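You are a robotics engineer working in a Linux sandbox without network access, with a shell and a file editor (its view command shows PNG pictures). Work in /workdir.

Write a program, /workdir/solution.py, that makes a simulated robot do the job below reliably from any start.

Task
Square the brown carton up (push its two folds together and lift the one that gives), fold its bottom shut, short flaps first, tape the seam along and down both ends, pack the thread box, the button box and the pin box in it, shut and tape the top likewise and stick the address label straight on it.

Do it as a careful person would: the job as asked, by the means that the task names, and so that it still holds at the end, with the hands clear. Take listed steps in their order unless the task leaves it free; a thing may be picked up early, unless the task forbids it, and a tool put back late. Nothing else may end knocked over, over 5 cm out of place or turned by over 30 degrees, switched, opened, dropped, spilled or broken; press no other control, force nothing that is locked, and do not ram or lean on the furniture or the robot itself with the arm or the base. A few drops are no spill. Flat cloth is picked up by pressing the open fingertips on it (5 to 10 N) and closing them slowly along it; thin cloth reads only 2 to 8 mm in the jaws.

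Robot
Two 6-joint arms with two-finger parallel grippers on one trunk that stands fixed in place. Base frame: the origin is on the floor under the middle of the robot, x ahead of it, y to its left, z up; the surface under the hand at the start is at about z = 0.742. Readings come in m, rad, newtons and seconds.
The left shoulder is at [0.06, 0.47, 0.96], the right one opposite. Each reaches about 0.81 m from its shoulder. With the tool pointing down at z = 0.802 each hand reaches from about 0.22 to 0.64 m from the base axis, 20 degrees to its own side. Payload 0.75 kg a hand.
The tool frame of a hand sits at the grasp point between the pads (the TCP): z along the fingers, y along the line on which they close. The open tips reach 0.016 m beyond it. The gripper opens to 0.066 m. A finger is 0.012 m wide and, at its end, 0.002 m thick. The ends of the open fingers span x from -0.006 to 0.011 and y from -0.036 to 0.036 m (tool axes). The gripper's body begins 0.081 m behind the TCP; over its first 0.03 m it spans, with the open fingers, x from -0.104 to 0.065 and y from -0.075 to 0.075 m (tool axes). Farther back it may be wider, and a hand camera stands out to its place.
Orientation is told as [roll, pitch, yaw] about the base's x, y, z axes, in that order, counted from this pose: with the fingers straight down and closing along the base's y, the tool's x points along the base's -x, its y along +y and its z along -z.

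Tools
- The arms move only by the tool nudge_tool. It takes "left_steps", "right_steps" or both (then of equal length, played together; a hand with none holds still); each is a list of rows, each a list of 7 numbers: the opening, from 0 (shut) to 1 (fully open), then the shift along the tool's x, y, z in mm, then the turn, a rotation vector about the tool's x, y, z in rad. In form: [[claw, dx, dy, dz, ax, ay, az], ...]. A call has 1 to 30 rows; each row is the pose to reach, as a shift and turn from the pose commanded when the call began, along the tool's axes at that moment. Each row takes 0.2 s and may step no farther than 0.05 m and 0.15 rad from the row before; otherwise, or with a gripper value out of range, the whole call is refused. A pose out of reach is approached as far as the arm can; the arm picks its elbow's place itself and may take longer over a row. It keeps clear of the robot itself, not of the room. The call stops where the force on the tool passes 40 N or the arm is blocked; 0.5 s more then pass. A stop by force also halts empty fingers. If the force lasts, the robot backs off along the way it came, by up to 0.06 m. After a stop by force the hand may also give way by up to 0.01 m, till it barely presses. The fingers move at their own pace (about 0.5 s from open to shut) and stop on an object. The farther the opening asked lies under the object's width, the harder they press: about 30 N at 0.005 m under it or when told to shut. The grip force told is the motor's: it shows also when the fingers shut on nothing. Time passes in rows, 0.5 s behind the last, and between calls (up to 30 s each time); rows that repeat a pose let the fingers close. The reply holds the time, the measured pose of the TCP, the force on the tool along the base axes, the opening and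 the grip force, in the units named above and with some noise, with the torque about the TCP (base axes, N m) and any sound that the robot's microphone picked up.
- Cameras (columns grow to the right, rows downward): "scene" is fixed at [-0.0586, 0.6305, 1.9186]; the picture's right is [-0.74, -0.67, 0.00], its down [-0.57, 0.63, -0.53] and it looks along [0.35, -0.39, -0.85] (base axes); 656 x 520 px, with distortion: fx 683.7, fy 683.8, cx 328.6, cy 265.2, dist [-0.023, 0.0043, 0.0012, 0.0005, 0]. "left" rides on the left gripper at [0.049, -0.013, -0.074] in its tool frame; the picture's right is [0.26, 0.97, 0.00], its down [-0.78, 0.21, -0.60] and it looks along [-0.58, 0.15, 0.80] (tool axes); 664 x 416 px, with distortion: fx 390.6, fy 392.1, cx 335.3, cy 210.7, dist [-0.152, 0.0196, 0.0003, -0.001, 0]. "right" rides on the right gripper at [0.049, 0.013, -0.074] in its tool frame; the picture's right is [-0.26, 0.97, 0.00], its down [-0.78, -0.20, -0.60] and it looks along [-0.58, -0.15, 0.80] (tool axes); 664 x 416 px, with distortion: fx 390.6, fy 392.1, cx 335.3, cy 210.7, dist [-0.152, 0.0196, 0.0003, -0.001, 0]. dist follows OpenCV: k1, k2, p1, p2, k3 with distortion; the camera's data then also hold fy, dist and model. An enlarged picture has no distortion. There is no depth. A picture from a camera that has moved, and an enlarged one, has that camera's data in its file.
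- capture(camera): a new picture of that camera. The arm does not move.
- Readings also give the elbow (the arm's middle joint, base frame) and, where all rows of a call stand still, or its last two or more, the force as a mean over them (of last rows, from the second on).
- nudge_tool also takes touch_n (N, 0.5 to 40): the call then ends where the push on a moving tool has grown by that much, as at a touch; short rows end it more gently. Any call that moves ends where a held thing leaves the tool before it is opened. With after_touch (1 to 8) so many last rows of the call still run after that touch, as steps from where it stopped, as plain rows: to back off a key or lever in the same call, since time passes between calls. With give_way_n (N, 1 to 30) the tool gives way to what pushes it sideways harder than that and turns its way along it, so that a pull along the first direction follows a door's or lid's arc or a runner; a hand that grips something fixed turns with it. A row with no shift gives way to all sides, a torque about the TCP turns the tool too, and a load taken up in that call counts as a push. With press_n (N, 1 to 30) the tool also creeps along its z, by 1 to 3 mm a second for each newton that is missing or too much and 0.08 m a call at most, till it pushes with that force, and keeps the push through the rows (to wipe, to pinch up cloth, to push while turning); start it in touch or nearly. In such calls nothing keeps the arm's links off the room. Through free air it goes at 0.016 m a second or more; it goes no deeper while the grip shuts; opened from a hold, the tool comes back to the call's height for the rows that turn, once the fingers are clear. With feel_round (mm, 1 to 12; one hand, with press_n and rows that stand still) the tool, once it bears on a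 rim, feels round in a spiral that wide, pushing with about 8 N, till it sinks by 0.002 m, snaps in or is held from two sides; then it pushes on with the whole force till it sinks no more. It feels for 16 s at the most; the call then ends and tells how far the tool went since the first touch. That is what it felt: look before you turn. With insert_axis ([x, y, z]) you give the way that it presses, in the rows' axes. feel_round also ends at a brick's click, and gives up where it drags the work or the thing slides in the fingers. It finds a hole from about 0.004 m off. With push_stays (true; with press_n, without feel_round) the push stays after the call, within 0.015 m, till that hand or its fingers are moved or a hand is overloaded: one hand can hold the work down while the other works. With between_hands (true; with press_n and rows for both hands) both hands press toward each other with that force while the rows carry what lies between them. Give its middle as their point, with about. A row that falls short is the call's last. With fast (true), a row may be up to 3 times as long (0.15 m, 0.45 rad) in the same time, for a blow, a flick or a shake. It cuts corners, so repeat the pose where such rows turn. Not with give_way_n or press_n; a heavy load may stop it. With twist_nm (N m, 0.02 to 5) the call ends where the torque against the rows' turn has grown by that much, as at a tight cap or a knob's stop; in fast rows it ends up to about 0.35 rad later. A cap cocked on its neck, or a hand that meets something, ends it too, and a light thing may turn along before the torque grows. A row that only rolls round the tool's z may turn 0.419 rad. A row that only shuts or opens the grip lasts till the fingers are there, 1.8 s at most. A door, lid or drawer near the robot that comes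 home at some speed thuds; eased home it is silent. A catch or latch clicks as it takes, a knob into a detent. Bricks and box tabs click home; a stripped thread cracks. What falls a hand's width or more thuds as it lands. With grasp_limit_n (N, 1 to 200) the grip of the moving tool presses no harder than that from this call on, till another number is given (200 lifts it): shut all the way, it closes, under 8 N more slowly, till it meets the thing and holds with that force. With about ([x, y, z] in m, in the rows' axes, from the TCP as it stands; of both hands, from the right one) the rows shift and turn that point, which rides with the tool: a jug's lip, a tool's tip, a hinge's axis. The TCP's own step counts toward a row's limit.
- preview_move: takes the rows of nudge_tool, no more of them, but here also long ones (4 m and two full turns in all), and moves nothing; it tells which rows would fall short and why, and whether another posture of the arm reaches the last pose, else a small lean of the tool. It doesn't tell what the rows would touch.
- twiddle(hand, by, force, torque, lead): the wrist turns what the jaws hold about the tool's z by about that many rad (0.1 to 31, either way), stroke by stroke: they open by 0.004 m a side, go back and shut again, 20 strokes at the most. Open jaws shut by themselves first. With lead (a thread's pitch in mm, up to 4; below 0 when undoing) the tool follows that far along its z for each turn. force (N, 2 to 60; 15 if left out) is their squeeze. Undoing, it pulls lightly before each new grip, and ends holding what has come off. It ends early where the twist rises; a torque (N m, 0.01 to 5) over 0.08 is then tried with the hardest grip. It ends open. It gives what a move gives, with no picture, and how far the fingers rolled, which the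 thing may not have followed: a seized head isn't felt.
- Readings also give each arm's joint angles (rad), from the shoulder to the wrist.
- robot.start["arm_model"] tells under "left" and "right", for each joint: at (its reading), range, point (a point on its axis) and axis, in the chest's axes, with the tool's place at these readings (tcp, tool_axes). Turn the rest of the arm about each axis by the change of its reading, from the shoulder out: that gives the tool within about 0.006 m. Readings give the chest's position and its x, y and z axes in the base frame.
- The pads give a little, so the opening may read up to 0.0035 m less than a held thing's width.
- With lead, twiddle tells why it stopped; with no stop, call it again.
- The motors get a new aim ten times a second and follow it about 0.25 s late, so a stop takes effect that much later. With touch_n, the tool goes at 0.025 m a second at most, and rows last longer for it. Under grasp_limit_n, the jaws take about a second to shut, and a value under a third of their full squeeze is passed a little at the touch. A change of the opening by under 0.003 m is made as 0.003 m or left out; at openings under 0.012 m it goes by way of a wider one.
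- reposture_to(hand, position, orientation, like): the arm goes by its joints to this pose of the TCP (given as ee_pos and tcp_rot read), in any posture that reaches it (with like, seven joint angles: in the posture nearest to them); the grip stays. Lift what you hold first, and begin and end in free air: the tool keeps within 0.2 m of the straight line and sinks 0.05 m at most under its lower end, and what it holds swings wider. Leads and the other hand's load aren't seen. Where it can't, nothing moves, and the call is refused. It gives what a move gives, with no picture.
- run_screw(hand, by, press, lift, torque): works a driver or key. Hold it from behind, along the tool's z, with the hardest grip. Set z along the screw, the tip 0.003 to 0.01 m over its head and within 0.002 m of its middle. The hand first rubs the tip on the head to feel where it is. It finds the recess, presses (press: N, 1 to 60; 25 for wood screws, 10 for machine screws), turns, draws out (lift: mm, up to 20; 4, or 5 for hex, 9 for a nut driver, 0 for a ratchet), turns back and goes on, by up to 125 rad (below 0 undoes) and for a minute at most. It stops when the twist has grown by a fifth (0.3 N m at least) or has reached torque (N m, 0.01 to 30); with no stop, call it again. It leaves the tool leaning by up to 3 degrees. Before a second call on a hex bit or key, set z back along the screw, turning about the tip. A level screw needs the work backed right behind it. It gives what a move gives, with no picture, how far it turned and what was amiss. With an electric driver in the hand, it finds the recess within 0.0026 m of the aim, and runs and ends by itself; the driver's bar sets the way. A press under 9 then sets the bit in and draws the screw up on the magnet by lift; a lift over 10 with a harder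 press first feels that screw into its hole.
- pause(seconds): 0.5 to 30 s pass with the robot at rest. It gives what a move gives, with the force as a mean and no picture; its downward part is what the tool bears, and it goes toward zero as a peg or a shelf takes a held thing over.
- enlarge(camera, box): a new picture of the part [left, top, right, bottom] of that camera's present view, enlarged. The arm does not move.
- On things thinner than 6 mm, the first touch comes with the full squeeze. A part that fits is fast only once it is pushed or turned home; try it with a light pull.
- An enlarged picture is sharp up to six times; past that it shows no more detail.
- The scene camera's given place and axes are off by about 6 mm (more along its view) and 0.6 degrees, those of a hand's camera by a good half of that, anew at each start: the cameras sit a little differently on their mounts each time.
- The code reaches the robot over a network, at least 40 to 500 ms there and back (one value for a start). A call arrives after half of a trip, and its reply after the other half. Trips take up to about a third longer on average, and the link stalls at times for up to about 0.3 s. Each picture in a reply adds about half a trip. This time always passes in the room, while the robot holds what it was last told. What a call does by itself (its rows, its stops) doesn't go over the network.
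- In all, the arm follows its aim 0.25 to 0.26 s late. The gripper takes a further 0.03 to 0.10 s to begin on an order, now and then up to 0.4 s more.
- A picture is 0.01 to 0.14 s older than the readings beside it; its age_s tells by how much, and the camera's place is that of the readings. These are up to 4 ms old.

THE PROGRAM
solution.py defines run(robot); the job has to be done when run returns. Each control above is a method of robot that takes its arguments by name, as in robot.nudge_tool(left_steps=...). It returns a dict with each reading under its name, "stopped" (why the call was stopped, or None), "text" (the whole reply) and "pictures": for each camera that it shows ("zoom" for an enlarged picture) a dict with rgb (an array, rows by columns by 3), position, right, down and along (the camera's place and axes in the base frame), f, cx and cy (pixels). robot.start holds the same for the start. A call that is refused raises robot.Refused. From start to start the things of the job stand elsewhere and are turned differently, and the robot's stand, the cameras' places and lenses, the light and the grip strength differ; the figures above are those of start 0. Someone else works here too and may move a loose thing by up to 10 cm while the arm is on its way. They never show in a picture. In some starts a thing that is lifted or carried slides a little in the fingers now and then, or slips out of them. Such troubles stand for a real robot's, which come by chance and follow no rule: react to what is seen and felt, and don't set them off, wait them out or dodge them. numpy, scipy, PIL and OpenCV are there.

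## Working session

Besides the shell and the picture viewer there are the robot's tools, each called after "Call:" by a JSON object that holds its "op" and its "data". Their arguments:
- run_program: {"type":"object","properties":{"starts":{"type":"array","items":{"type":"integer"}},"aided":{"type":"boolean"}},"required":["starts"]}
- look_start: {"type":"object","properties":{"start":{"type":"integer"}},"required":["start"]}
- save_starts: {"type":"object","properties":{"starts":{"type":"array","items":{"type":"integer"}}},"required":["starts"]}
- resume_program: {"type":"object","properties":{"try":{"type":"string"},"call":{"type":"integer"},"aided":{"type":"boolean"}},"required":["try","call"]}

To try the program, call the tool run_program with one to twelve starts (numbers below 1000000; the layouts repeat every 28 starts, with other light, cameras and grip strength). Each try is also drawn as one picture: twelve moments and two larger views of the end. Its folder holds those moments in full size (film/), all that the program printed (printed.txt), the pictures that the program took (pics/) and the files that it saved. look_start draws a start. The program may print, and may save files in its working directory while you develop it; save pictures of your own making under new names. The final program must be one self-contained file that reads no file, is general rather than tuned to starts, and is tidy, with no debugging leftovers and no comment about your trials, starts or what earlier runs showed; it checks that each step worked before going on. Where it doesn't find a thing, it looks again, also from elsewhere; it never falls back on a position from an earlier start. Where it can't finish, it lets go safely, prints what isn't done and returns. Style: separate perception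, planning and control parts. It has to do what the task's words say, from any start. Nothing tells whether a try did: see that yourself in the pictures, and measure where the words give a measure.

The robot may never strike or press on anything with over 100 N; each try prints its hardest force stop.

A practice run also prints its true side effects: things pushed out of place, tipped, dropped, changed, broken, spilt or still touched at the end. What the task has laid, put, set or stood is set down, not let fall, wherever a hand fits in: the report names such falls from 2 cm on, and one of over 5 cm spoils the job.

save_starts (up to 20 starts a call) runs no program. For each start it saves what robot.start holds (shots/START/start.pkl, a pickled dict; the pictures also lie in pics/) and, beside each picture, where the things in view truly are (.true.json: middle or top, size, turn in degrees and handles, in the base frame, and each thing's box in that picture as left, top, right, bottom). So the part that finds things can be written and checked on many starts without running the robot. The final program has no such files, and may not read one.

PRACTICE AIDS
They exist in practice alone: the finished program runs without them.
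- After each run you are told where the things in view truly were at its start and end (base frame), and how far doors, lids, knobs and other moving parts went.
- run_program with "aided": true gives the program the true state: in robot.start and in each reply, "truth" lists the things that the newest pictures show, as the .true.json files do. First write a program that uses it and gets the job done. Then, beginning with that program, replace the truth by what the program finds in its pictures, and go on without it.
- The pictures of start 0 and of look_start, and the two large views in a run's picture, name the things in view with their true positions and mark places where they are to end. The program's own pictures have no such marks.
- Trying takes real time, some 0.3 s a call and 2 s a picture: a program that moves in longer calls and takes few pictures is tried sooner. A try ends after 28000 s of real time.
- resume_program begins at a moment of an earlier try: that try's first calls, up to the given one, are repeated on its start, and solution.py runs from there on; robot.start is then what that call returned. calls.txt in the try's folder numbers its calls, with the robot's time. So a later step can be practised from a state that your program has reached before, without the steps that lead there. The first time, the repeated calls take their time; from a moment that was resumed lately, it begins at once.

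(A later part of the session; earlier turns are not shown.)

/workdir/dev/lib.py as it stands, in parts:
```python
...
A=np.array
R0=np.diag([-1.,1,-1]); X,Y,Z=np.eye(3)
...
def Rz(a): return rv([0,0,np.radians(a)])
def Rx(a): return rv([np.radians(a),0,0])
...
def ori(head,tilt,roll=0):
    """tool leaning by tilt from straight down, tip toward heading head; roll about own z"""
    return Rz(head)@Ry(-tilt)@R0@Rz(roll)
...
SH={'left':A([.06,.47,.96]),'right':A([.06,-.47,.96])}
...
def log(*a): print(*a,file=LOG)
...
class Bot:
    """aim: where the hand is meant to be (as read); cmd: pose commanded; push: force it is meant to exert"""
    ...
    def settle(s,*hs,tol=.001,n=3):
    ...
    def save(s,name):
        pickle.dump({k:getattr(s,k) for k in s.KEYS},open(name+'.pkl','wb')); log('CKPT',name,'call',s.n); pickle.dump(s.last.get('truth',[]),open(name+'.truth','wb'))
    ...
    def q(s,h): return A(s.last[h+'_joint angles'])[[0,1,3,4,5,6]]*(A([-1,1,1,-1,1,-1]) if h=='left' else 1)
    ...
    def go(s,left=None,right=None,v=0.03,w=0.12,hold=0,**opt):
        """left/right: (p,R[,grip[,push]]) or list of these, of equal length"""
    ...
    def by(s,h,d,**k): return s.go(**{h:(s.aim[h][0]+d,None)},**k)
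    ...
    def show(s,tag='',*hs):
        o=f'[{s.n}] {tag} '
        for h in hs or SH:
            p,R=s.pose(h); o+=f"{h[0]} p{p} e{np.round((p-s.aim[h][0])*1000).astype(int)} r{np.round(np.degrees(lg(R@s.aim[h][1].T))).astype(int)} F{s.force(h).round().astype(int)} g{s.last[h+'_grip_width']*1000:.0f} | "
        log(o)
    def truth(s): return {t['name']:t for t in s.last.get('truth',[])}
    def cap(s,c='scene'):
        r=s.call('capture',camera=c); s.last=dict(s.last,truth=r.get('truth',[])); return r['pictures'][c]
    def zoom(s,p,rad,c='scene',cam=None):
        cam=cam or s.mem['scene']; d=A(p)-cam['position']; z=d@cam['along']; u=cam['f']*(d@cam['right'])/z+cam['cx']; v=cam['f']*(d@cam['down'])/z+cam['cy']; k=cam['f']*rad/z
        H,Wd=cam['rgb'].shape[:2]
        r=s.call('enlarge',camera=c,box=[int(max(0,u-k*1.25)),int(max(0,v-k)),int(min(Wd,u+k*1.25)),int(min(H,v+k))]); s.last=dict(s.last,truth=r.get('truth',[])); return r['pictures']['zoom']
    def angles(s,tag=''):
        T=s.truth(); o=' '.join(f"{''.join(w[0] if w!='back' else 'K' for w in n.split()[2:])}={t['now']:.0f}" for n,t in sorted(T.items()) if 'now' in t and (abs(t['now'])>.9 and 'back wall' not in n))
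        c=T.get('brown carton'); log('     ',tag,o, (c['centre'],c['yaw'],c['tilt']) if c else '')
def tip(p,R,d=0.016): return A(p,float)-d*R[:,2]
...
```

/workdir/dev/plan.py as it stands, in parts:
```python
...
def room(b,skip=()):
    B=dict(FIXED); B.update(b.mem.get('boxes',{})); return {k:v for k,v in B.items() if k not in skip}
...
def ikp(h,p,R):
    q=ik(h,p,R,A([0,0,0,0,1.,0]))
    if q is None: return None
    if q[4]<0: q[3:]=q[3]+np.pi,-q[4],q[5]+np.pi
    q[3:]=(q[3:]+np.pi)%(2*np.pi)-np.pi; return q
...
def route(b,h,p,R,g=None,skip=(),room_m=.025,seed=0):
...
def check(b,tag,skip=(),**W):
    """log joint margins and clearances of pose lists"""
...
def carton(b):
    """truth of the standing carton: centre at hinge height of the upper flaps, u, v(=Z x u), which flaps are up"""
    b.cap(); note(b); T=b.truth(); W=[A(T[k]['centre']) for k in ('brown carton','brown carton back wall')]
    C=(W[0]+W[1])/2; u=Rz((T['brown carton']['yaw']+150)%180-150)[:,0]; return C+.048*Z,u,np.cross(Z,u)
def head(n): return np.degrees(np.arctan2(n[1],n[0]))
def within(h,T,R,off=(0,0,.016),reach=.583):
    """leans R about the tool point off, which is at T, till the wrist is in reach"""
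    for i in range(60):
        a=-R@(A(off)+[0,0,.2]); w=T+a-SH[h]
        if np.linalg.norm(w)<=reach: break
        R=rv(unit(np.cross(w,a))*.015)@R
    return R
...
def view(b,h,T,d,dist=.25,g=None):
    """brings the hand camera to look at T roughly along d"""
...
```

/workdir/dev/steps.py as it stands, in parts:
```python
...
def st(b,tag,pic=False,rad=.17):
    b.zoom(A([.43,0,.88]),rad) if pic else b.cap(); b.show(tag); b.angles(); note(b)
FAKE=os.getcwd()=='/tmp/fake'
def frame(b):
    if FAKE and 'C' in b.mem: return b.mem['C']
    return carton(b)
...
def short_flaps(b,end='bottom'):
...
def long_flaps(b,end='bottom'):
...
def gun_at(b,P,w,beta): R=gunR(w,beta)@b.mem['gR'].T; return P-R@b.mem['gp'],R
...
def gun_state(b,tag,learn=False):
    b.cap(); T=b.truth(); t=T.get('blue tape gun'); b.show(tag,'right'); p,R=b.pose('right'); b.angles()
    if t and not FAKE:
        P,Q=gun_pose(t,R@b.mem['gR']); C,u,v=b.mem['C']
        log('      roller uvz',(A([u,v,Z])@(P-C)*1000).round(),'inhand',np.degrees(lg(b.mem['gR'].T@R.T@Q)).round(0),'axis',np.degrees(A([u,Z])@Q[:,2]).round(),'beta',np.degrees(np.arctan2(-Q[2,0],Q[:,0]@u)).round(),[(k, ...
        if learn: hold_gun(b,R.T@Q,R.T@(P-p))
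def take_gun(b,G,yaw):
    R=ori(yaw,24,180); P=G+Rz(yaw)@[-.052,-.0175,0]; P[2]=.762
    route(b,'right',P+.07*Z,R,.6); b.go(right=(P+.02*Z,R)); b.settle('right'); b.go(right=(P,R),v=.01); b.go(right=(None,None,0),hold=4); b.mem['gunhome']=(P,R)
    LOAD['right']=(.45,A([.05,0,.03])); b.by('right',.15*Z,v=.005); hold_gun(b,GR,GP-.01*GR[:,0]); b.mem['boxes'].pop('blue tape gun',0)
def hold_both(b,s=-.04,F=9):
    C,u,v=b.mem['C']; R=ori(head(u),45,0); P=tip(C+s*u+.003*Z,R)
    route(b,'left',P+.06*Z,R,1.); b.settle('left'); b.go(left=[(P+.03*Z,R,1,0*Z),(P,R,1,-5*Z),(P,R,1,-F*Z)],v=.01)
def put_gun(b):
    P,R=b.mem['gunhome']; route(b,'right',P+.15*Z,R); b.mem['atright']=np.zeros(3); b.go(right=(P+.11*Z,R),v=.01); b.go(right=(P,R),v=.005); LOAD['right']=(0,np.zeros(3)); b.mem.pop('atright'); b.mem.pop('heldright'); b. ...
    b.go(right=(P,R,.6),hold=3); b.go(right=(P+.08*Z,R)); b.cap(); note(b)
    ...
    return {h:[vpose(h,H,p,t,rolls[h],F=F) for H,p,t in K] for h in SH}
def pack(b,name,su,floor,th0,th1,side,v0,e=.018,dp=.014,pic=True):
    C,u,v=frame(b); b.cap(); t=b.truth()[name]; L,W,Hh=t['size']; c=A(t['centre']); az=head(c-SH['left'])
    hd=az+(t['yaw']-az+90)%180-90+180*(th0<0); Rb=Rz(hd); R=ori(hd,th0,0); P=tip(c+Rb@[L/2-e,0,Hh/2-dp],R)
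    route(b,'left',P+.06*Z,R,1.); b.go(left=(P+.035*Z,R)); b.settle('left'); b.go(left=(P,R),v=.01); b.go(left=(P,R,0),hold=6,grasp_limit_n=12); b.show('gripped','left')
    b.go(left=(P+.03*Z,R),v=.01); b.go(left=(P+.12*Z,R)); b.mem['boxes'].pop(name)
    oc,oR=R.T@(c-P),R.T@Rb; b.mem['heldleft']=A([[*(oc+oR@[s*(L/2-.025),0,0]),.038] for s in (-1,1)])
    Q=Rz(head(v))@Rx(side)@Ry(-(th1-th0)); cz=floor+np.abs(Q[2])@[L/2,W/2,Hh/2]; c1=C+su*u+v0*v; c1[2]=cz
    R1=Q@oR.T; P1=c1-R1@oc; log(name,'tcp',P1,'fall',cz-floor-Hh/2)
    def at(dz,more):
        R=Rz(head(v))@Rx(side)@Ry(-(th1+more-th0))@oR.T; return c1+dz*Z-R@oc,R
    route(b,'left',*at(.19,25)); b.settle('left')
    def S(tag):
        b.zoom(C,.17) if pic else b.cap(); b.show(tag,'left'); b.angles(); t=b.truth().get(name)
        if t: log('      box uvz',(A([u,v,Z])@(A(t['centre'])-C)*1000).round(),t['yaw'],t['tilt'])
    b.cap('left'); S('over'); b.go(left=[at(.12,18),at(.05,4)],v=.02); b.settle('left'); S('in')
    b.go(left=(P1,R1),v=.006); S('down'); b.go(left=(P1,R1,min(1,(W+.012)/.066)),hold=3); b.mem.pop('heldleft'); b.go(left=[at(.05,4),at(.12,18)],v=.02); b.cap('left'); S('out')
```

```bash
cd /workdir; python - <<'E'
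s=open('dev/steps.py').read()
s=s[:s.index('def pack(')]+'''def pack(b,name,su,th0,th1,zmin,e=.018,dp=.014,pic=True):
    C,u,v=frame(b); b.cap(); t=b.truth()[name]; L,W,Hh=t['size']; c=A(t['centre']); az=head(c-SH['left']); best=None
    for hd in (t['yaw'],t['yaw']+180):
        for th in range(th0,20,3):
            Rb=Rz(hd); R=ori(hd,th,0); P=tip(c+Rb@[L/2-e,0,Hh/2-dp],R); q=ikp('left',P+.06*Z,R)
            if q is not None and q[2]>.5 and abs(q[5])<2.9:
                cost=th+3*abs(q[5])
                if best is None or cost<best[0]: best=(cost,Rb,R,P,th)
                break
    _,Rb,R,P,th0=best
    route(b,'left',P+.06*Z,R,1.); b.go(left=(P+.035*Z,R)); b.settle('left'); b.go(left=(P,R),v=.01); b.go(left=(P,R,0),hold=6,grasp_limit_n=12); b.show('gripped','left')
    b.go(left=[(P+.03*Z,R),(P+.06*Z,R)],v=.015); b.mem['boxes'].pop(name)
    oc,oR=R.T@(c-P),R.T@Rb; b.mem['heldleft']=A([[*(oc+oR@[s*(L/2-.025),0,0]),.038] for s in (-1,1)])
    def at(z,pitch,k):
        R=Rz(head(v))@Rx(-25*su*k)@ori(0,pitch,0); P=C+.034*v+su*k*.05*u; P[2]=z; return P,R
    P1,R1=at(0,th1,1); z1=max(zmin,.749-(R1@oc)[2]+np.abs((R1@oR)[2])@[L/2,W/2,Hh/2]); log(name,'th0',th0,'tcp z',z1,'touch',.749-(R1@oc)[2]+np.abs((R1@oR)[2])@[L/2,W/2,Hh/2])
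    route(b,'left',*at(1.01,th1+15,0)); b.settle('left')
    def S(tag):
        b.zoom(C,.17) if pic else b.cap(); b.show(tag,'left'); b.angles(); t=b.truth().get(name)
        if t: log('      box uvz',(A([u,v,Z])@(A(t['centre'])-C)*1000).round(),t['yaw'],t['tilt'])
    b.go(left=[at(.93,th1,0),at(.87,th1-5,0)],v=.02); S('in')
    b.go(left=[at(.845,th1-3,.3),at(z1+.008,th1,1),at(z1,th1,1)],v=.008,w=.06); S('down'); b.go(left=(None,None,min(1,(W+.012)/.066)),hold=3); b.mem.pop('heldleft')
    b.go(left=[at(z1+.025,th1,.8),at(.88,th1,.3),at(.95,th1+10,0)],v=.02); S('out')
def drag(b,C1,yaw1,h='left'):
    C,u,v=frame(b); n=max(2,int(abs(yaw1-head(u))/10)+1); W=[]
    for t in np.linspace(0,1,n):
        w=Rz(head(u)+(yaw1-head(u))*t)[:,0]; R=ori(head(w),0,-90); P=C+(A([*C1,C[2]])-C)*t-.0983*w+.025*Z; W.append((P,R))
    P,R=W[0]; check(b,'drag',[k for k in room(b) if 'carton' in k],left=W); route(b,h,P+.075*Z,R,.7); b.settle(h); b.go(left=(P,R),v=.015); b.go(left=(P,R,0),hold=4,grasp_limit_n=200)
    b.go(left=[(P+.004*Z,R) for P,R in W],v=.012,w=.06); b.go(left=W[-1]); b.go(left=(None,None,.6),hold=2); b.by(h,.08*Z); st(b,'dragged',1)
    if FAKE: b.mem['C']=(A([*C1,C[2]]),w,np.cross(Z,w)); b.mem['boxes']={k:x for k,x in b.mem['boxes'].items() if 'carton' not in k}
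def tape(b):
    C,u,v=b.mem['C']; w=head(v)
    def at(s,z,be,F=(0,0)): return (*gun_at(b,C+s*u+z*Z,w,be),0,F[0]*u+F[1]*Z)
    def G(tag,L,pic=0,learn=False,**k):
        check(b,tag,[k for k in room(b) if 'carton' in k],right=L); b.go(right=L,v=.006,w=.05,**k); gun_state(b,tag,learn)
        if pic: b.zoom(C-.03*u,.17)
    route(b,'right',*at(.16,.03,80)[:2]); gun_state(b,'carried',True); G('near',[at(.14,-.045,88)],0,True); G('near',[at(.13,-.05,88)],1,True); b.save('near')
    G('wall',[at(.118,-.05,88),at(.116,-.05,88,(-7,0)),at(.116,-.002,88,(-7,0))],hold=2)
    G('corner',[at(.115,.008,88,(-4,0)),at(.112,.022,86,(-1,0))])
    G('in',[at(.088,.022,84)])
    G('top',[at(.085,.014,82,(0,-12)),at(.02,.014,80,(0,-12))],1)
    b.go(left=(None,None,1,0*Z)); b.by('left',.06*Z)
    R=within('left',C+.055*v+.05*Z,ori(head(-v),40,-90)); P=tip(C+.055*v+.003*Z,R)
    route(b,'left',P+.05*Z,R,0); b.settle('left'); b.go(left=[(P+.02*Z,R,0,0*Z),(P,R,0,-5*Z),(P,R,0,-16*Z)],v=.01)
    G('far',[at(-.085,.014,70,(0,-12))]); G('turn',[at(-.088,.015,30,(0,-3))]); b.save('turn')
    G('round',[at(-.104,.013,27,(0,-6)),at(-.111,.007,25,(3,-5)),at(-.114,-.006,22,(6,-3))])
    G('down',[at(-.114,-.02,20,(7,0)),at(-.114,-.045,20,(7,0))])
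    G('cut',[at(-.114,-.045,50,(6,0))],1); G('up',[at(-.135,-.045,56),at(-.135,.03,70)])
    b.go(left=(None,None,0,0*Z)); b.by('left',.06*Z); route(b,'left',A([.35,.4,1.0]),R0); G('back',[at(-.1,.05,70),at(.1,.05,60)],1)
'''
open('dev/steps.py','w').write(s)
E
cat > solution.py <<'E'
import sys; sys.path.insert(0,'/workdir/dev')
from steps import *
def run(robot):
    b=Bot(robot,'/workdir/runs/048_start15/flipped.pkl')
    b.mem.pop('C'); frame(b); route(b,'right',A([.33,-.3,1.0]),ori(0,20,0))
    drag(b,(.41,.07),-102); b.save('moved')
    pack(b,'thread box',1,-6,16,.818)
    pack(b,'button box',-1,-18,16,.818)
    pack(b,'pin box',0,-12,20,.807)
    b.save('packed')
    drag(b,(.44,-.04),-33); b.save('turned')
    short_flaps(b,'top'); b.save('short'); long_flaps(b,'top'); b.save('long')
E
python dev/fake.py 15; grep -v -e Kbf -e uvz /tmp/fake/log.txt | cut -c1-200
```

```text
dry run ok
   check drag left margin 0.49 pitch 1.15 [(102, 'thread box'), (106, 'table'), (185, 'poster')]
[294] dragged l p[0.4328 0.1661 0.9555] e[ 2  0 11] r[-1 -1 -1] F[1 0 0] g40 | r p[ 0.3295 -0.3043  1.0021] e[ 0 -4  2] r[-1  0 -1] F[ 0 -1  0] g46 | 
CKPT moved call 294
[302] gripped l p[0.4429 0.2932 0.7717] e[-2  1 -4] r[0 1 1] F[1 0 0] g0 | 
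thread box th0 -6 tcp z 0.820270809043838 touch 0.820270809043838
[309] in l p[0.4428 0.0652 0.8594] e[  0   2 -11] r[1 1 0] F[1 0 0] g0 | 
[311] down l p[0.4309 0.0189 0.8073] e[ -2   5 -13] r[1 1 0] F[1 0 0] g0 | 
[314] out l p[0.441  0.0649 0.9519] e[-2  2  2] r[0 0 0] F[1 0 0] g64 | 
[322] gripped l p[0.6142 0.2803 0.7669] e[-3 -2 -6] r[0 1 0] F[1 0 0] g0 | 
button box th0 -18 tcp z 0.8190418158916217 touch 0.8190418158916217
[329] in l p[0.4443 0.0636 0.861 ] e[ 1  1 -9] r[0 1 0] F[1 0 0] g0 | 
[331] down l p[0.4525 0.1119 0.81  ] e[-1  0 -9] r[0 0 0] F[1 0 0] g0 | 
[334] out l p[0.4428 0.062  0.9539] e[ 0 -1  4] r[-1  0  0] F[1 0 0] g60 | 
[342] gripped l p[0.3873 0.4675 0.7642] e[-3 -2 -3] r[0 0 0] F[1 0 0] g0 | 
pin box th0 -12 tcp z 0.807 touch 0.8028272993550448
[349] in l p[0.4438 0.0642 0.8647] e[ 1  1 -5] r[0 0 0] F[1 0 0] g0 | 
[351] down l p[0.4406 0.0646 0.8002] e[-3  2 -7] r[0 0 0] F[1 0 0] g0 | 
[354] out l p[0.442  0.063  0.9575] e[-1  0  7] r[-1 -1  0] F[1 0 0] g56 | 
CKPT packed call 354
   check drag left margin 0.45 pitch 1.15 [(106, 'table'), (155, 'stand'), (194, 'poster')]
[365] dragged l p[0.3568 0.0126 0.9511] e[-1 -1  6] r[ 0 -1  0] F[1 0 0] g40 | r p[ 0.3295 -0.3043  1.0021] e[ 0 -4  2] r[-1  0 -1] F[ 0 -1  0] g46 | 
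CKPT turned call 365
   check (-16, 0.055, 22, 0.7) left margin 0.78 pitch 0.86 [(114, 'arm'), (144, 'table'), (166, 'stand')]
   check (-16, 0.055, 22, 0.7) right margin 0.34 pitch 1.33 [(114, 'arm'), (126, 'poster'), (144, 'table')]
[372] ready l p[0.3669 0.0384 0.9006] e[  1   3 -11] r[1 1 0] F[1 0 0] g46 | r p[ 0.5335 -0.0811  0.905 ] e[ 0  1 -5] r[0 0 0] F[ 0 -1  0] g46 | 
   check (45, 0.052, 22, 0.7, 4) left margin 0.6 pitch 0.89 [(-11, 'back top flap'), (14, 'arm'), (47, 'back wall')]
   check (45, 0.052, 22, 0.7, 4) right margin 0.33 pitch 1.35 [(-4, 'front top flap'), (14, 'arm'), (40, 'front wall')]
[374] 45 l p[0.4147 0.0109 0.8872] e[  5   4 -10] r[1 1 0] F[1 0 0] g46 | r p[ 0.4781 -0.045   0.8864] e[-13   8 -11] r[-1  1  1] F[ 0 -1  0] g46 | 
   check (160, 0.036, 12, 0, 6) left margin 0.52 pitch 0.79 [(-22, 'back top flap'), (-4, 'back wall'), (5, 'arm')]
   check (160, 0.036, 12, 0, 6) right margin 0.22 pitch 1.21 [(-14, 'front top flap'), (3, 'front wall'), (5, 'arm')]
[377] deep l p[0.3643 0.0274 0.8161] e[-12  -1  -2] r[ 1  1 -1] F[1 0 0] g0 | r p[ 0.5474 -0.0987  0.8125] e[ 21 -25  -6] r[-1 -1 -3] F[ 0 -1  0] g0 | 
   check (20, 0.11, 22, 0) left margin 0.52 pitch 0.8 [(-13, 'back top flap'), (6, 'back wall'), (40, 'arm')]
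   check (20, 0.11, 22, 0) right margin 0.23 pitch 1.24 [(-6, 'front top flap'), (12, 'front wall'), (37, 'right wall')]
[379] back l p[0.3911 0.0166 0.9619] e[-1 -2  7] r[0 0 0] F[1 0 0] g0 | r p[ 0.5093 -0.0661  0.9627] e[ 1 -2  8] r[ 0  0 -1] F[ 0 -1  0] g0 | 
CKPT short call 379
   check (-16, 0.052, 30, 0.7) left margin 0.33 pitch 1.32 [(47, 'front wall'), (64, 'left wall'), (91, 'arm')]
   check (-16, 0.052, 30, 0.7) right margin 0.95 pitch 0.56 [(49, 'right wall'), (78, 'back wall'), (87, 'front wall')]
[386] ready l p[0.4854 0.0238 0.9086] e[-1 -1 -8] r[1 0 0] F[1 0 0] g46 | r p[ 0.4007 -0.1072  0.9049] e[  0  -2 -10] r[-1  1  0] F[ 0 -1  0] g46 | 
   check (25, 0.05, 30, 0.7, 4) left margin 0.32 pitch 1.26 [(21, 'arm'), (48, 'front wall'), (71, 'left wall')]
   check (25, 0.05, 30, 0.7, 4) right margin 0.84 pitch 0.59 [(21, 'arm'), (45, 'right wall'), (73, 'front wall')]
[388] 25 l p[ 0.4502 -0.0178  0.9058] e[-17 -13  -7] r[ 0  1 -1] F[1 0 0] g46 | r p[ 0.4192 -0.0723  0.9046] e[-1  3 -7] r[-1  1  0] F[ 0 -1  0] g46 | 
   check (45, 0.05, 35, 0.5, 5) left margin 0.29 pitch 1.26 [(12, 'arm'), (42, 'front wall'), (67, 'left wall')]
   check (45, 0.05, 35, 0.5, 5) right margin 0.83 pitch 0.46 [(14, 'arm'), (42, 'right wall'), (63, 'front wall')]
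[390] 45 l p[ 0.4497 -0.0209  0.8892] e[-14 -10 -10] r[ 1  1 -1] F[1 0 0] g33 | r p[ 0.4216 -0.0703  0.8861] e[ -3  -1 -13] r[-1  1  0] F[ 0 -1  0] g33 | 
   check (92, 0.045, 38, 0.1, 6) left margin 0.2 pitch 1.25 [(18, 'arm'), (19, 'front wall'), (19, 'left wall')]
   check (92, 0.045, 38, 0.1, 6) right margin 0.76 pitch 0.27 [(15, 'right wall'), (20, 'arm'), (45, 'front wall')]
[393] 90 l p[ 0.4612 -0.0047  0.836 ] e[  0   6 -18] r[2 0 0] F[1 0 0] g7 | r p[ 0.4211 -0.0761  0.8376] e[ -3  -6 -17] r[-2  1  0] F[ 0 -1  0] g7 | 
   check (10, 0.08, 35, 0.1) left margin 0.22 pitch 1.28 [(30, 'front wall'), (36, 'left wall'), (37, 'arm')]
   check (10, 0.08, 35, 0.1) right margin 0.8 pitch 0.31 [(30, 'right wall'), (37, 'arm'), (51, 'front wall')]
[395] back l p[0.4782 0.0181 0.9419] e[0 1 9] r[0 0 0] F[1 0 0] g7 | r p[ 0.4063 -0.1002  0.936 ] e[ 0 -3  2] r[0 0 0] F[ 0 -1  0] g7 | 
CKPT long call 395
```

Call:
{"op": "resume_program", "data": {"try": "048_start15", "call": 279, "aided": true}}

```text
start 15: the program ran to its end; ended at 584 s after 119 calls; force stops 0; side effects: none; picture: runs/051_start15/film.png
truly, at the start (base frame, m): brown carton middle [0.463, 0.07, 0.744], turned -90.0 degrees; thread box middle [0.415, 0.301, 0.757], turned -29.0 degrees; brown carton inside top [0.421, 0.07, 0.815], turned -90.0 degrees; button box middle [0.637, 0.262, 0.756], turned -46.0 degrees; pin box middle [0.379, 0.451, 0.753], turned -121.0 degrees; address label middle [0.354, -0.325, 0.815], turned -98.0 degrees; brown carton back bottom flap middle [0.378, -0.07, 0.753], turned to 0.0 degrees (shut 90.0, open 0.0); brown carton left bottom flap middle [0.383, 0.1, 0.75], turned to 0.0 degrees (shut 90.0, open 0.0); brown carton front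 bottom flap middle [0.379, 0.07, 0.744], turned to 0.0 degrees (shut 90.0, open 0.0); brown carton back wall middle [0.462, -0.07, 0.753], turned to 178.0 degrees (shut 90.0, open 0.0); brown carton left wall middle [0.463, 0.1, 0.75], turned to 2.0 degrees (shut 90.0, open 0.0); brown carton left top flap middle [0.543, 0.099, 0.75], turned to 0.0 degrees (shut 90.0, open 0.0); brown carton back top flap middle [0.546, -0.071, 0.753], turned to 0.0 degrees (shut 90.0, open 0.0); brown carton front top flap middle [0.547, 0.069, 0.744], turned to 0.0 degrees (shut 90.0, open 0.0); label feeder middle [0.386, -0.329, 0.777], turned -98.0 degrees
truly, at the end (base frame, m): brown carton middle [0.49, 0.018, 0.792], turned -35.0 degrees; thread box middle [0.51, -0.069, 0.766], turned 59.0 degrees; pin box middle [0.47, -0.016, 0.763], turned -125.0 degrees; address label middle [0.354, -0.325, 0.815], turned -98.0 degrees; brown carton front top flap middle [0.473, -0.006, 0.862], turned to 53.0 degrees (shut 90.0, open 0.0); brown carton back top flap middle [0.423, -0.079, 0.864], turned to 47.5 degrees (shut 90.0, open 0.0); brown carton left top flap middle [0.395, -0.003, 0.838], turned to 87.3 degrees (shut 90.0, open 0.0); brown carton right top flap middle [0.503, -0.08, 0.838], turned to 86.8 degrees (shut 90.0, open 0.0); brown carton back wall middle [0.408, -0.1, 0.792], turned to 90.5 degrees (shut 90.0, open 0.0); brown carton left wall middle [0.366, 0.018, 0.792], turned to 89.5 degrees (shut 90.0, open 0.0); brown carton front bottom flap middle [0.469, -0.011, 0.744], turned to 90.1 degrees (shut 90.0, open 0.0); brown carton back bottom flap middle [0.428, -0.071, 0.744], turned to 90.1 degrees (shut 90.0, open 0.0); label feeder middle [0.386, -0.329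, 0.777], turned -98.0 degrees; blue tape gun middle [0.587, -0.395, 0.769], turned 105.0 degrees; carton leaflet middle [0.849, 0.067, 0.873], turned -98.0 degrees
truly, parts that move: brown carton back bottom flap turns from 90 (shut) to 0 (open) degrees: 0 at the start, 0 to 90.3 on the way, 90.1 at the end; brown carton left bottom flap turns from 90 (shut) to 0 (open) degrees: 0 at the start, 0 to 89.9 on the way, 89.8 at the end; brown carton front bottom flap turns from 90 (shut) to 0 (open) degrees: 0 at the start, 0 to 90.2 on the way, 90.1 at the end; brown carton back wall turns from 90 (shut) to 0 (open) degrees: 178 at the start, 90.5 to 178 on the way, 90.5 at the end; brown carton left wall turns from 90 (shut) to 0 (open) degrees: 2 at the start, 2 to 89.5 on the way, 89.5 at the end; brown carton left top flap turns from 90 (shut) to 0 (open) degrees: 0 at the start, -1.7 to 139.6 on the way, 87.3 at the end; brown carton back top flap turns from 90 (shut) to 0 (open) degrees: 0 at the start, 0 to 82.2 on the way, 47.5 at the end; brown carton front top flap turns from 90 (shut) to 0 (open) degrees: 0 at the start, 0 to 90.3 on the way, 53 at the end
```

```bash
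cd /workdir; dev/L 170 | grep -v check | sed 's/Kbf=90 //; s/fbf=90 //; s/[lr]bf=90 //g'; dev/V 6 .45 zoom 30
```

```text
/workdir/runs/051_start15
[294] dragged l p[0.4291 0.1685 0.945 ] e[-1  2  0] r[0 0 0] F[ 1 -1 -6] g39 | r p[ 0.3305 -0.3025  1.0087] e[ 1 -2  9] r[ 0 -1 -1] F[ 3  2 -1] g45 | 
       Ktf=1 ftf=1 lw=89 rw=89 ([0.479, 0.053, 0.792], -103.0, 90)
CKPT moved call 294
[302] gripped l p[0.4443 0.2907 0.7757] e[-1 -2  0] r[0 0 0] F[ 4 -1  6] g51 | 
thread box th0 -6 tcp z 0.8202708090438381 touch 0.8202708090438381
[309] in l p[0.4438 0.0596 0.8708] e[ 2 -1  1] r[0 0 0] F[-7  6  1] g51 | 
       Ktf=1 ftf=1 lw=89 rw=89 ([0.479, 0.053, 0.792], -103.0, 90)
      box uvz [4. 6. 2.] -14.0 18
[311] down l p[0.437  0.0099 0.8252] e[ 6 -2  5] r[-1  0  1] F[ 2 -2  6] g51 | 
       Ktf=1 ftf=1 lw=89 rw=89 ([0.478, 0.049, 0.792], -102.0, 90)
      box uvz [ 68.  13. -45.] -2.0 36
[314] out l p[0.4445 0.0592 0.9493] e[ 2 -1 -1] r[0 0 1] F[ 7 -8 -3] g64 | 
       Ktf=1 ftf=1 lw=89 rw=89 ([0.478, 0.049, 0.792], -102.0, 90)
      box uvz [ 72.  14. -74.] -7.0 0
[322] gripped l p[0.6175 0.2802 0.7715] e[ 0 -2 -2] r[-1  0  0] F[ 7 -1  4] g47 | 
button box th0 -18 tcp z 0.8190418158916217 touch 0.8190418158916217
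[329] in l p[0.4409 0.0575 0.8745] e[0 2 5] r[-1  0  0] F[-3  4  2] g47 | 
       Ktf=1 ftf=1 lw=89 rw=89 ([0.478, 0.049, 0.792], -102.0, 90)
      box uvz [ 3. 18.  7.] 170.0 31
[331] down l p[0.4539 0.1047 0.8231] e[3 0 4] r[ 0 -1  1] F[-2  2  4] g47 | 
       Ktf=1 ftf=1 lw=89 rw=89 ([0.478, 0.049, 0.792], -102.0, 90)
      box uvz [-57.  25. -42.] 153.0 44
[334] out l p[0.4425 0.0564 0.9536] e[2 1 4] r[0 0 0] F[ 10 -14   0] g60 | 
       Ktf=1 ftf=1 lw=89 rw=89 ([0.479, 0.049, 0.792], -102.0, 90)
      box uvz [-62.  25. -75.] 166.0 0
[343] gripped l p[0.3895 0.469  0.7669] e[ 0  0 -1] r[0 0 0] F[1 0 4] g43 | 
pin box th0 -12 tcp z 0.807 touch 0.8028272993550448
[349] in l p[0.4434 0.0551 0.8744] e[2 0 4] r[-1  0  1] F[ 1 -2  4] g43 | 
       Ktf=1 ftf=1 lw=89 rw=89 ([0.479, 0.049, 0.792], -102.0, 90)
      box uvz [ 5. 23. 13.] 170.0 28
[351] down l p[0.4435 0.0582 0.81  ] e[2 3 3] r[0 0 1] F[ 2 -2  3] g43 | 
       Ktf=1 ftf=1 lw=89 rw=89 ([0.479, 0.049, 0.792], -102.0, 90)
      box uvz [  3.  24. -52.] 169.0 32
[354] out l p[0.4433 0.0553 0.9485] e[ 2  0 -1] r[0 0 1] F[ 6 -8 -4] g56 | 
       Ktf=1 ftf=1 lw=89 rw=89 ([0.479, 0.049, 0.792], -102.0, 90)
      box uvz [  3.  33. -77.] 168.0 7
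CKPT packed call 354
[366] dragged l p[0.3562 0.0134 0.9431] e[-1  0 -2] r[0 0 1] F[ 2 -2 -5] g39 | r p[ 0.33   -0.3028  1.0102] e[ 0 -3 10] r[ 0 -2 -1] F[ 1 -1 -1] g45 | 
       Ktf=1 ftf=1 ltf=-1 lw=89 rw=89 ([0.478, 0.014, 0.792], -34.0, 90)
CKPT turned call 366
[374] ready l p[0.3651 0.031  0.9145] e[-2  1  3] r[-1  0  0] F[ 1 -2  5] g46 | r p[ 0.5374 -0.0918  0.9156] e[ 4 -2  5] r[ 0 -1  0] F[-7 -4  1] g45 | 
       Ktf=1 ftf=1 ltf=-1 lw=89 rw=89 ([0.478, 0.014, 0.792], -34.0, 90)
[376] 45 l p[0.4092 0.0016 0.9011] e[-1  1  3] r[0 0 0] F[-10  14   2] g47 | r p[ 0.4993 -0.0697  0.9026] e[ 8 -9  5] r[ 0 -1 -1] F[ -7 -10   3] g45 | 
       Ktf=1 ftf=1 ltf=42 lw=89 rtf=34 rw=89 ([0.478, 0.012, 0.792], -34.0, 90)
[379] deep l p[0.3825 0.0203 0.8324] e[ 5 -3 14] r[-1 -1  1] F[ 9 -8  0] g0 | r p[ 0.5236 -0.0745  0.8266] e[-2  7  8] r[0 0 0] F[-13   0   7] g0 | 
       Ktf=1 ftf=1 ltf=140 lw=89 rtf=137 rw=89 ([0.48, 0.012, 0.792], -34.0, 90)
[381] back l p[0.3873 0.0125 0.9553] e[-5  0  0] r[0 0 0] F[ 1  0 -6] g0 | r p[ 0.5095 -0.0754  0.9549] e[ 1 -3  0] r[ 0  0 -1] F[19 13  0] g0 | 
       Ktf=1 ftf=1 ltf=84 lw=89 rtf=83 rw=89 ([0.48, 0.012, 0.792], -34.0, 90)
CKPT short call 381
[389] ready l p[0.4888 0.0178 0.9196] e[0 2 3] r[ 0 -1  0] F[ 3 -1  4] g46 | r p[ 0.4025 -0.1129  0.9162] e[1 0 1] r[0 0 0] F[1 0 4] g46 | 
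       Ktf=1 ftf=1 ltf=84 lw=89 rtf=83 rw=89 ([0.48, 0.012, 0.792], -34.0, 90)
[391] 25 l p[ 0.4804 -0.0003  0.9173] e[11 13  4] r[0 0 2] F[-12  18   3] g47 | r p[ 0.4233 -0.0854  0.9119] e[ 2 -2  0] r[0 0 0] F[-12 -15   5] g47 | 
       Ktf=20 ftf=15 ltf=84 lw=89 rtf=83 rw=89 ([0.486, 0.013, 0.792], -35.0, 90)
[393] 45 l p[ 0.4757 -0.0112  0.9077] e[11  8  8] r[ 0 -1  1] F[ 8 -1  9] g32 | r p[ 0.4278 -0.0754  0.9025] e[3 2 3] r[0 0 0] F[ 0 -2  9] g33 | 
       Ktf=35 ftf=44 ltf=86 lw=90 rtf=86 rw=90 ([0.49, 0.018, 0.792], -35.0, 90)
[396] 90 l p[ 0.4652 -0.0175  0.8605] e[3 2 6] r[ 0 -1  0] F[-1  1 10] g5 | r p[ 0.4274 -0.076   0.8567] e[2 2 2] r[0 0 0] F[1 2 8] g6 | 
       Ktf=82 ftf=90 ltf=90 lw=90 rtf=90 rw=90 ([0.49, 0.018, 0.792], -35.0, 90)
[398] back l p[0.4804 0.0109 0.9316] e[ 0  3 -1] r[1 1 0] F[ 2 -2 -6] g6 | r p[ 0.4103 -0.1039  0.9339] e[3 1 0] r[0 0 0] F[ 8  7 -3] g6 | 
       Ktf=48 ftf=53 ltf=87 lw=90 rtf=87 rw=90 ([0.49, 0.018, 0.792], -35.0, 90)
CKPT long call 398
```

View /workdir/view/a.png

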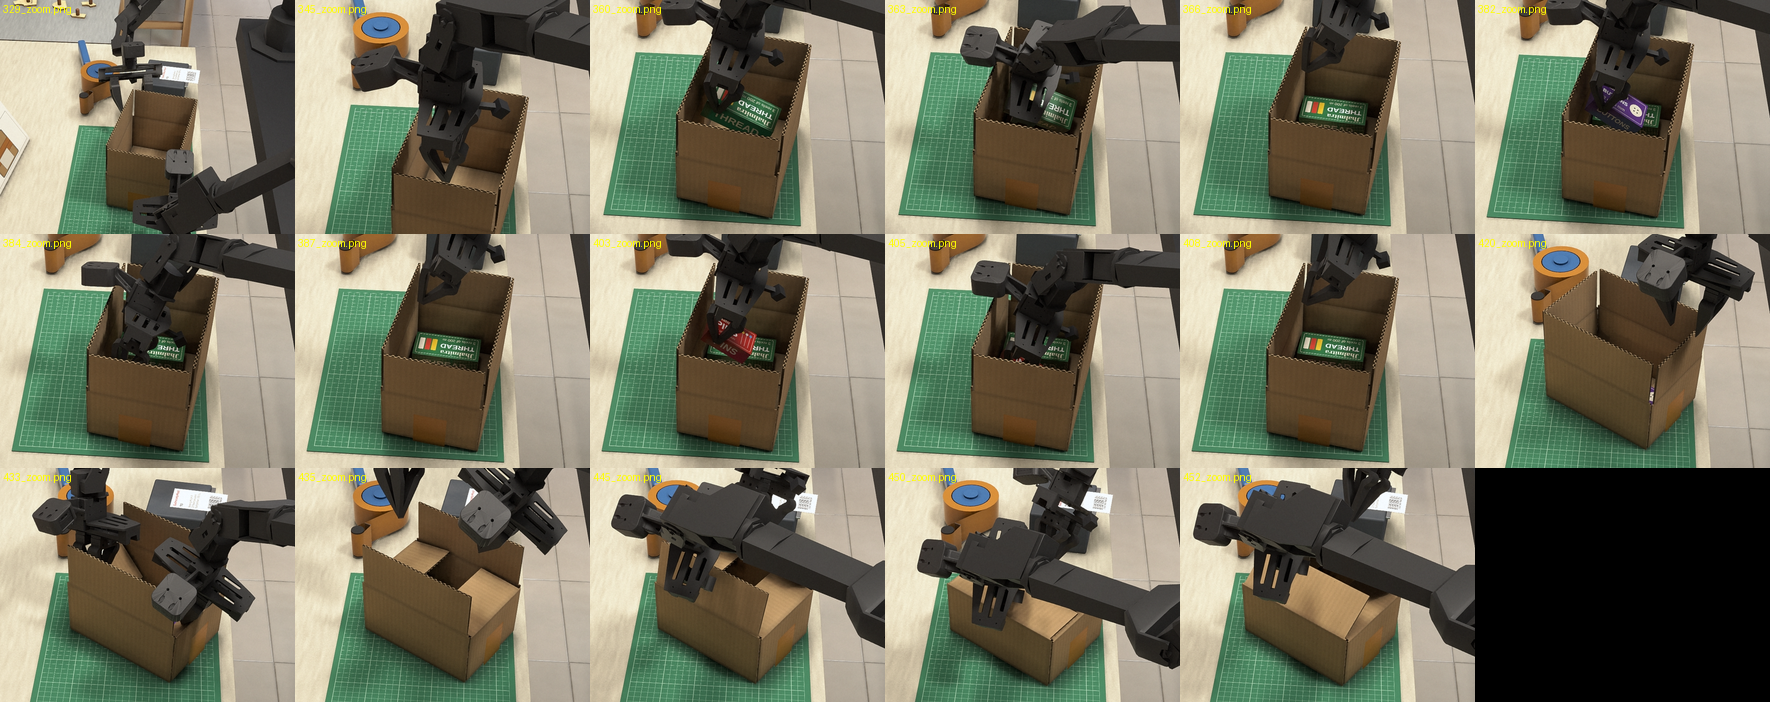

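```bash
cd /workdir
cat > solution.py <<'E'
import sys; sys.path.insert(0,'/workdir/dev')
from steps import *
def run(robot):
    b=Bot(robot,'/workdir/runs/051_start15/long.pkl')
    b.mem['C']=carton(b); t=b.truth().get('blue tape gun',dict(centre=[.587,-.395,.769],yaw=105))
    route(b,'right',A([.45,-.33,1.0]),ori(0,20,0)); hold_both(b,F=16); st(b,'held',1)
    take_gun(b,A(t['centre']),t['yaw']); tape(b); put_gun(b); b.save('put')
    L=A([.354,-.325,.815]); view(b,'right',L,A([.3,0,-1]),.2,1.); view(b,'right',L,A([.6,.6,-.5]),.2,1.); b.zoom(L,.1); log(b.truth().get('address label'),b.truth().get('label feeder'))
E
python dev/fake.py 15; grep -v -e Kbf -e uvz /tmp/fake/log.txt | cut -c1-200
```

```text
dry run ok
[406] held l p[0.4013 0.0013 0.8243] e[ -6  13 -30] r[2 3 1] F[1 0 0] g66 | r p[ 0.4511 -0.3316  1.001 ] e[ 1 -2  1] r[0 0 0] F[ 0 -1  0] g7 | 
[416] carried r p[ 0.5961 -0.1197  1.0681] e[ 0  4 -2] r[1 1 0] F[ 0 -1  0] g0 | 
   check near right margin 0.68 pitch 0.6 [(23, 'table'), (24, 'thread box'), (79, 'poster')]
[418] near r p[ 0.6022 -0.1289  0.984 ] e[ 0 -1 -8] r[0 1 0] F[ 0 -1  0] g0 | 
   check near right margin 0.7 pitch 0.57 [(13, 'thread box'), (17, 'table'), (88, 'poster')]
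[420] near r p[ 0.5912 -0.1204  0.9956] e[-3  2  9] r[1 0 0] F[ 0 -1  0] g0 | 
CKPT near call 421
   check wall right margin 0.71 pitch 0.54 [(0, 'thread box'), (17, 'table'), (97, 'poster')]
[423] wall r p[ 0.5567 -0.0826  1.0468] e[-26  32  12] r[3 2 2] F[ 0 -1  0] g0 | 
   check corner right margin 0.76 pitch 0.69 [(40, 'thread box'), (76, 'table'), (100, 'poster')]
[425] corner r p[ 0.5672 -0.1024  1.0729] e[-6  6 13] r[1 0 0] F[ 0 -1  0] g0 | 
   check in right margin 0.83 pitch 0.64 [(49, 'thread box'), (90, 'table'), (110, 'arm')]
[427] in r p[ 0.5449 -0.09    1.0689] e[-3  0  8] r[1 0 0] F[ 0 -1  0] g0 | 
   check top right margin 0.85 pitch 0.54 [(34, 'arm'), (41, 'thread box'), (65, 'button box')]
[429] top r p[ 0.4768 -0.0448  1.0434] e[ -4  -2 -11] r[-1  1  0] F[ 0 -1  0] g0 | 
   check far right margin 0.89 pitch 0.69 [(8, 'arm'), (43, 'button box'), (82, 'table')]
[439] far r p[0.3642 0.0375 1.0317] e[ -2   1 -20] r[-1  2 -1] F[ 0 -1  0] g0 | 
   check turn right margin 0.51 pitch 1.17 [(44, 'button box'), (51, 'arm'), (83, 'table')]
[441] turn r p[0.2631 0.108  0.9819] e[-2  0 -7] r[ 0  1 -1] F[ 0 -1  0] g0 | 
CKPT turn call 441
   check round right margin 0.31 pitch 1.23 [(28, 'button box'), (57, 'stand'), (59, 'arm')]
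[443] round r p[0.2556 0.1225 0.9387] e[ 26 -10  -8] r[ 0  0 -3] F[ 0 -1  0] g0 | 
   check down right margin 0.21 pitch 1.3 [(-1, 'button box'), (10, 'stand'), (23, 'table')]
[445] down r p[0.2572 0.1244 0.898 ] e[ 31 -11  -4] r[-1 -1 -3] F[ 0 -1  0] g0 | 
   check cut right margin 0.63 pitch 0.93 [(-1, 'button box'), (22, 'table'), (42, 'arm')]
[447] cut r p[0.3164 0.0768 0.9792] e[ 28 -15   7] r[-1 -1 -2] F[ 0 -1  0] g0 | 
   check up right margin 0.67 pitch 0.81 [(16, 'button box'), (23, 'table'), (39, 'arm')]
[450] up r p[0.326  0.0643 1.0808] e[ 0 -1 13] r[1 0 0] F[ 0 -1  0] g0 | 
   check back right margin 0.89 pitch 0.56 [(77, 'thread box'), (79, 'button box'), (118, 'table')]
[456] back r p[ 0.4911 -0.05    1.0721] e[ 1  0 -8] r[-1  1  0] F[ 0 -1  0] g0 | 
CKPT put call 463
{'name': 'address label', 'centre': [0.354, -0.325, 0.815], 'size': [0.062, 0.1, 0.0], 'yaw': -98.0, 'tilt': 0, 'foot_top_z': [0.814, 0.816]} {'name': 'label feeder', 'centre': [0.386, -0.329, 0.777],
```

Call:
{"op": "resume_program", "data": {"try": "051_start15", "call": 398, "aided": true}}

```text
start 15: the program ran to its end; ended at 719 s after 70 calls; force stops 0; side effects: none; picture: runs/052_start15/film.png
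truly, at the start (base frame, m): brown carton middle [0.463, 0.07, 0.744], turned -90.0 degrees; thread box middle [0.415, 0.301, 0.757], turned -29.0 degrees; brown carton inside top [0.421, 0.07, 0.815], turned -90.0 degrees; button box middle [0.637, 0.262, 0.756], turned -46.0 degrees; pin box middle [0.379, 0.451, 0.753], turned -121.0 degrees; address label middle [0.354, -0.325, 0.815], turned -98.0 degrees; brown carton back bottom flap middle [0.378, -0.07, 0.753], turned to 0.0 degrees (shut 90.0, open 0.0); brown carton left bottom flap middle [0.383, 0.1, 0.75], turned to 0.0 degrees (shut 90.0, open 0.0); brown carton front bottom flap middle [0.379, 0.07, 0.744], turned to 0.0 degrees (shut 90.0, open 0.0); brown carton back wall middle [0.462, -0.07, 0.753], turned to 178.0 degrees (shut 90.0, open 0.0); brown carton left wall middle [0.463, 0.1, 0.75], turned to 2.0 degrees (shut 90.0, open 0.0); brown carton left top flap middle [0.543, 0.099, 0.75], turned to 0.0 degrees (shut 90.0, open 0.0); brown carton back top flap middle [0.546, -0.071, 0.753], turned to 0.0 degrees (shut 90.0, open 0.0); brown carton front top flap middle [0.547, 0.069, 0.744], turned to 0.0 degrees (shut 90.0, open 0.0); label feeder middle [0.386, -0.329, 0.777], turned -98.0 degrees
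truly, at the end (base frame, m): brown carton middle [0.49, 0.016, 0.792], turned -36.0 degrees; address label middle [0.354, -0.325, 0.815], turned -98.0 degrees; label feeder middle [0.386, -0.329, 0.777], turned -98.0 degrees; blue tape gun middle [0.592, -0.386, 0.769], turned 101.0 degrees; brown carton back wall middle [0.406, -0.1, 0.792], turned to 90.4 degrees (shut 90.0, open 0.0); brown carton back top flap middle [0.427, -0.072, 0.84], turned to 90.3 degrees (shut 90.0, open 0.0); brown carton back bottom flap middle [0.427, -0.072, 0.744], turned to 90.0 degrees (shut 90.0, open 0.0); brown carton right top flap middle [0.502, -0.081, 0.836], turned to 90.0 degrees (shut 90.0, open 0.0); brown carton right wall middle [0.53, -0.102, 0.792], turned to 89.6 degrees (shut 90.0, open 0.0); brown carton left top flap middle [0.395, -0.003, 0.836], turned to 90.0 degrees (shut 90.0, open 0.0); brown carton front top flap middle [0.469, -0.013, 0.84], turned to 90.3 degrees (shut 90.0, open 0.0); brown carton left wall middle [0.366, 0.018, 0.792], turned to 89.6 degrees (shut 90.0, open 0.0); brown carton front bottom flap middle [0.469, -0.013, 0.744], turned to 90.0 degrees (shut 90.0, open 0.0)
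truly, parts that move: brown carton back bottom flap turns from 90 (shut) to 0 (open) degrees: 0 at the start, 0 to 90.3 on the way, 90 at the end; brown carton left bottom flap turns from 90 (shut) to 0 (open) degrees: 0 at the start, 0 to 0 on the way, 0 at the end; brown carton front bottom flap turns from 90 (shut) to 0 (open) degrees: 0 at the start, 0 to 90.2 on the way, 90 at the end; brown carton back wall turns from 90 (shut) to 0 (open) degrees: 178 at the start, 90.4 to 178 on the way, 90.4 at the end; brown carton left wall turns from 90 (shut) to 0 (open) degrees: 2 at the start, 2 to 89.6 on the way, 89.6 at the end; brown carton left top flap turns from 90 (shut) to 0 (open) degrees: 0 at the start, -1.5 to 139.6 on the way, 90 at the end; brown carton back top flap turns from 90 (shut) to 0 (open) degrees: 0 at the start, 0 to 90.3 on the way, 90.3 at the end; brown carton front top flap turns from 90 (shut) to 0 (open) degrees: 0 at the start, 0 to 90.3 on the way, 90.3 at the end
```

```bash
cd /workdir; dev/L 200 | grep -v check | sed 's/Kbf=90 //; s/fbf=90 //; s/[lr]bf=90 //g; s/[lr]w=90//g'; dev/V 4 .65 'zoom|right' 8
```

```text
/workdir/runs/052_start15
[406] held l p[ 0.3993 -0.0216  0.8598] e[ -7 -10   5] r[-2  0  0] F[-1 -2 16] g66 | r p[ 0.4529 -0.33    1.0054] e[3 0 5] r[ 1 -1  0] F[6 2 0] g7 | 
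       Ktf=82 ftf=90 ltf=90  rtf=90  ([0.49, 0.016, 0.792], -36.0, 90)
[416] carried r p[ 0.5954 -0.1251  1.0637] e[ 2  2 -6] r[-1  0  0] F[19 10 -1] g22 | 
       Ktf=83 ftf=90 ltf=90  rtf=90  ([0.49, 0.016, 0.792], -36.0, 90)
      roller uvz [171. -16.  35.] inhand [ 4. -7.  1.] axis [-5.  7.] beta 79.0 []
[418] near r p[ 0.5927 -0.1302  0.9857] e[3 1 1] r[0 0 0] F[-2 -1 -1] g22 | 
       Ktf=83 ftf=90 ltf=90  rtf=90  ([0.49, 0.016, 0.792], -36.0, 90)
      roller uvz [148.  -2. -49.] inhand [ 1. -1.  1.] axis [-1.  1.] beta 87.0 []
[420] near r p[ 0.5842 -0.1207  0.981 ] e[ 4  2 -3] r[0 0 0] F[15  6 -6] g22 | 
       Ktf=83 ftf=90 ltf=90  rtf=90  ([0.49, 0.016, 0.792], -36.0, 90)
      roller uvz [132.   4. -53.] inhand [1. 0. 0.] axis [-1.  0.] beta 88.0 []
CKPT near call 421
   ! 422 ['heard: rip, snap, rip']
[423] wall r p[ 0.566  -0.1042  1.0243] e[-4 11 -8] r[-1 -1  2] F[  7  -1 -12] g22 | 
       Ktf=84 ftf=90 ltf=90  rtf=90  ([0.49, 0.016, 0.792], -36.0, 90)
      roller uvz [116.   7. -10.] inhand [0. 1. 1.] axis [2. 0.] beta 85.0 []
[425] corner r p[ 0.5623 -0.1043  1.0495] e[ 1  4 -7] r[0 1 0] F[ 6  4 -8] g22 | 
       Ktf=84 ftf=90 ltf=90  rtf=90  ([0.49, 0.016, 0.792], -36.0, 90)
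      roller uvz [109.   3.  16.] inhand [-5.  1.  0.] axis [ 5. -0.] beta 86.0 []
[427] in r p[ 0.5399 -0.0903  1.0522] e[ 4  0 -5] r[ 0  0 -1] F[15 10 -4] g22 | 
       Ktf=86 ftf=90 ltf=90  rtf=90  ([0.49, 0.016, 0.792], -36.0, 90)
      roller uvz [91.  6. 18.] inhand [-0.  1.  0.] axis [-0. -1.] beta 84.0 []
   ! 428 ['heard: rip, rip, rip']
[429] top r p[ 0.4759 -0.0445  1.0456] e[ 6 -2 -4] r[-1 -1  0] F[8 6 4] g22 | 
       Ktf=90 ftf=90 ltf=90  rtf=90  ([0.49, 0.016, 0.792], -36.0, 90)
      roller uvz [26.  3. 14.] inhand [-3.  1. -0.] axis [ 3. -0.] beta 79.0 []
   ! 438 ['heard: rip, rip, rip']
[439] far r p[0.3657 0.0388 1.0427] e[ 8  0 -4] r[-2 -2  0] F[-2 -8  4] g22 | 
       Ktf=90 ftf=90 ltf=90  rtf=90  ([0.49, 0.016, 0.792], -36.0, 90)
      roller uvz [-82.   5.  14.] inhand [-4.  1. -1.] axis [4. 1.] beta 69.0 []
   ! 440 ['heard: rip']
[441] turn r p[0.2657 0.1115 0.979 ] e[4 3 0] r[ 0 -2 -1] F[  0 -14  -1] g22 | 
       Ktf=90 ftf=90 ltf=90  rtf=90  ([0.49, 0.016, 0.792], -36.0, 90)
      roller uvz [-95.   5.  15.] inhand [-4.  0. -1.] axis [1. 2.] beta 30.0 []
CKPT turn call 441
[443] round r p[0.2443 0.1327 0.934 ] e[16  0 -2] r[ 2 -1 -2] F[ -2 -11   0] g22 | 
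       Ktf=90 ftf=90 ltf=90  rtf=90  ([0.49, 0.016, 0.792], -36.0, 90)
      roller uvz [-116.    7.  -19.] inhand [-4.  0. -3.] axis [-0.  1.] beta 26.0 []
   ! 444 ['heard: rip, rip, snap, rip']
[445] down r p[0.2408 0.1358 0.8937] e[15  1  2] r[ 2 -2 -2] F[ -3 -12   2] g22 | 
       Ktf=90 ftf=90 ltf=90  rtf=90  ([0.49, 0.016, 0.792], -36.0, 90)
      roller uvz [-116.    8.  -52.] inhand [-4.  0. -4.] axis [-0.  1.] beta 23.0 []
   ! 446 ['heard: rip, snap']
[447] cut r p[0.3005 0.091  0.9568] e[18 -2 -7] r[ 0 -2 -2] F[ -1  15 -10] g22 | 
       Ktf=90 ftf=90 ltf=90  rtf=90  ([0.49, 0.016, 0.792], -36.0, 90)
      roller uvz [-119.    5.  -59.] inhand [-5. -0. -5.] axis [2. 2.] beta 54.0 []
[450] up r p[0.3216 0.0726 1.0561] e[ 4  4 -6] r[-1 -1 -1] F[  1   4 -11] g22 | 
       Ktf=90 ftf=90 ltf=90  rtf=90  ([0.49, 0.016, 0.792], -36.0, 90)
      roller uvz [-151.    9.   25.] inhand [-5.  2. -4.] axis [ 5. -0.] beta 73.0 []
[456] back r p[ 0.4855 -0.0497  1.0702] e[ 5  1 -3] r[-1  0 -1] F[-9 -9 -6] g22 | 
       Ktf=90 ftf=90 ltf=90  rtf=90  ([0.49, 0.016, 0.792], -36.0, 90)
      roller uvz [95. 19. 42.] inhand [-3.  6. -2.] axis [ 4. -3.] beta 62.0 []
CKPT put call 463
{'name': 'address label', 'centre': [0.354, -0.325, 0.815], 'size': [0.062, 0.1, 0.0], 'yaw': -98.0, 'tilt': 0, 'foot_top_z': [0.814, 0.816]} {'name': 'label feeder', 'centre': [0.386, -0.329, 0.777],
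```

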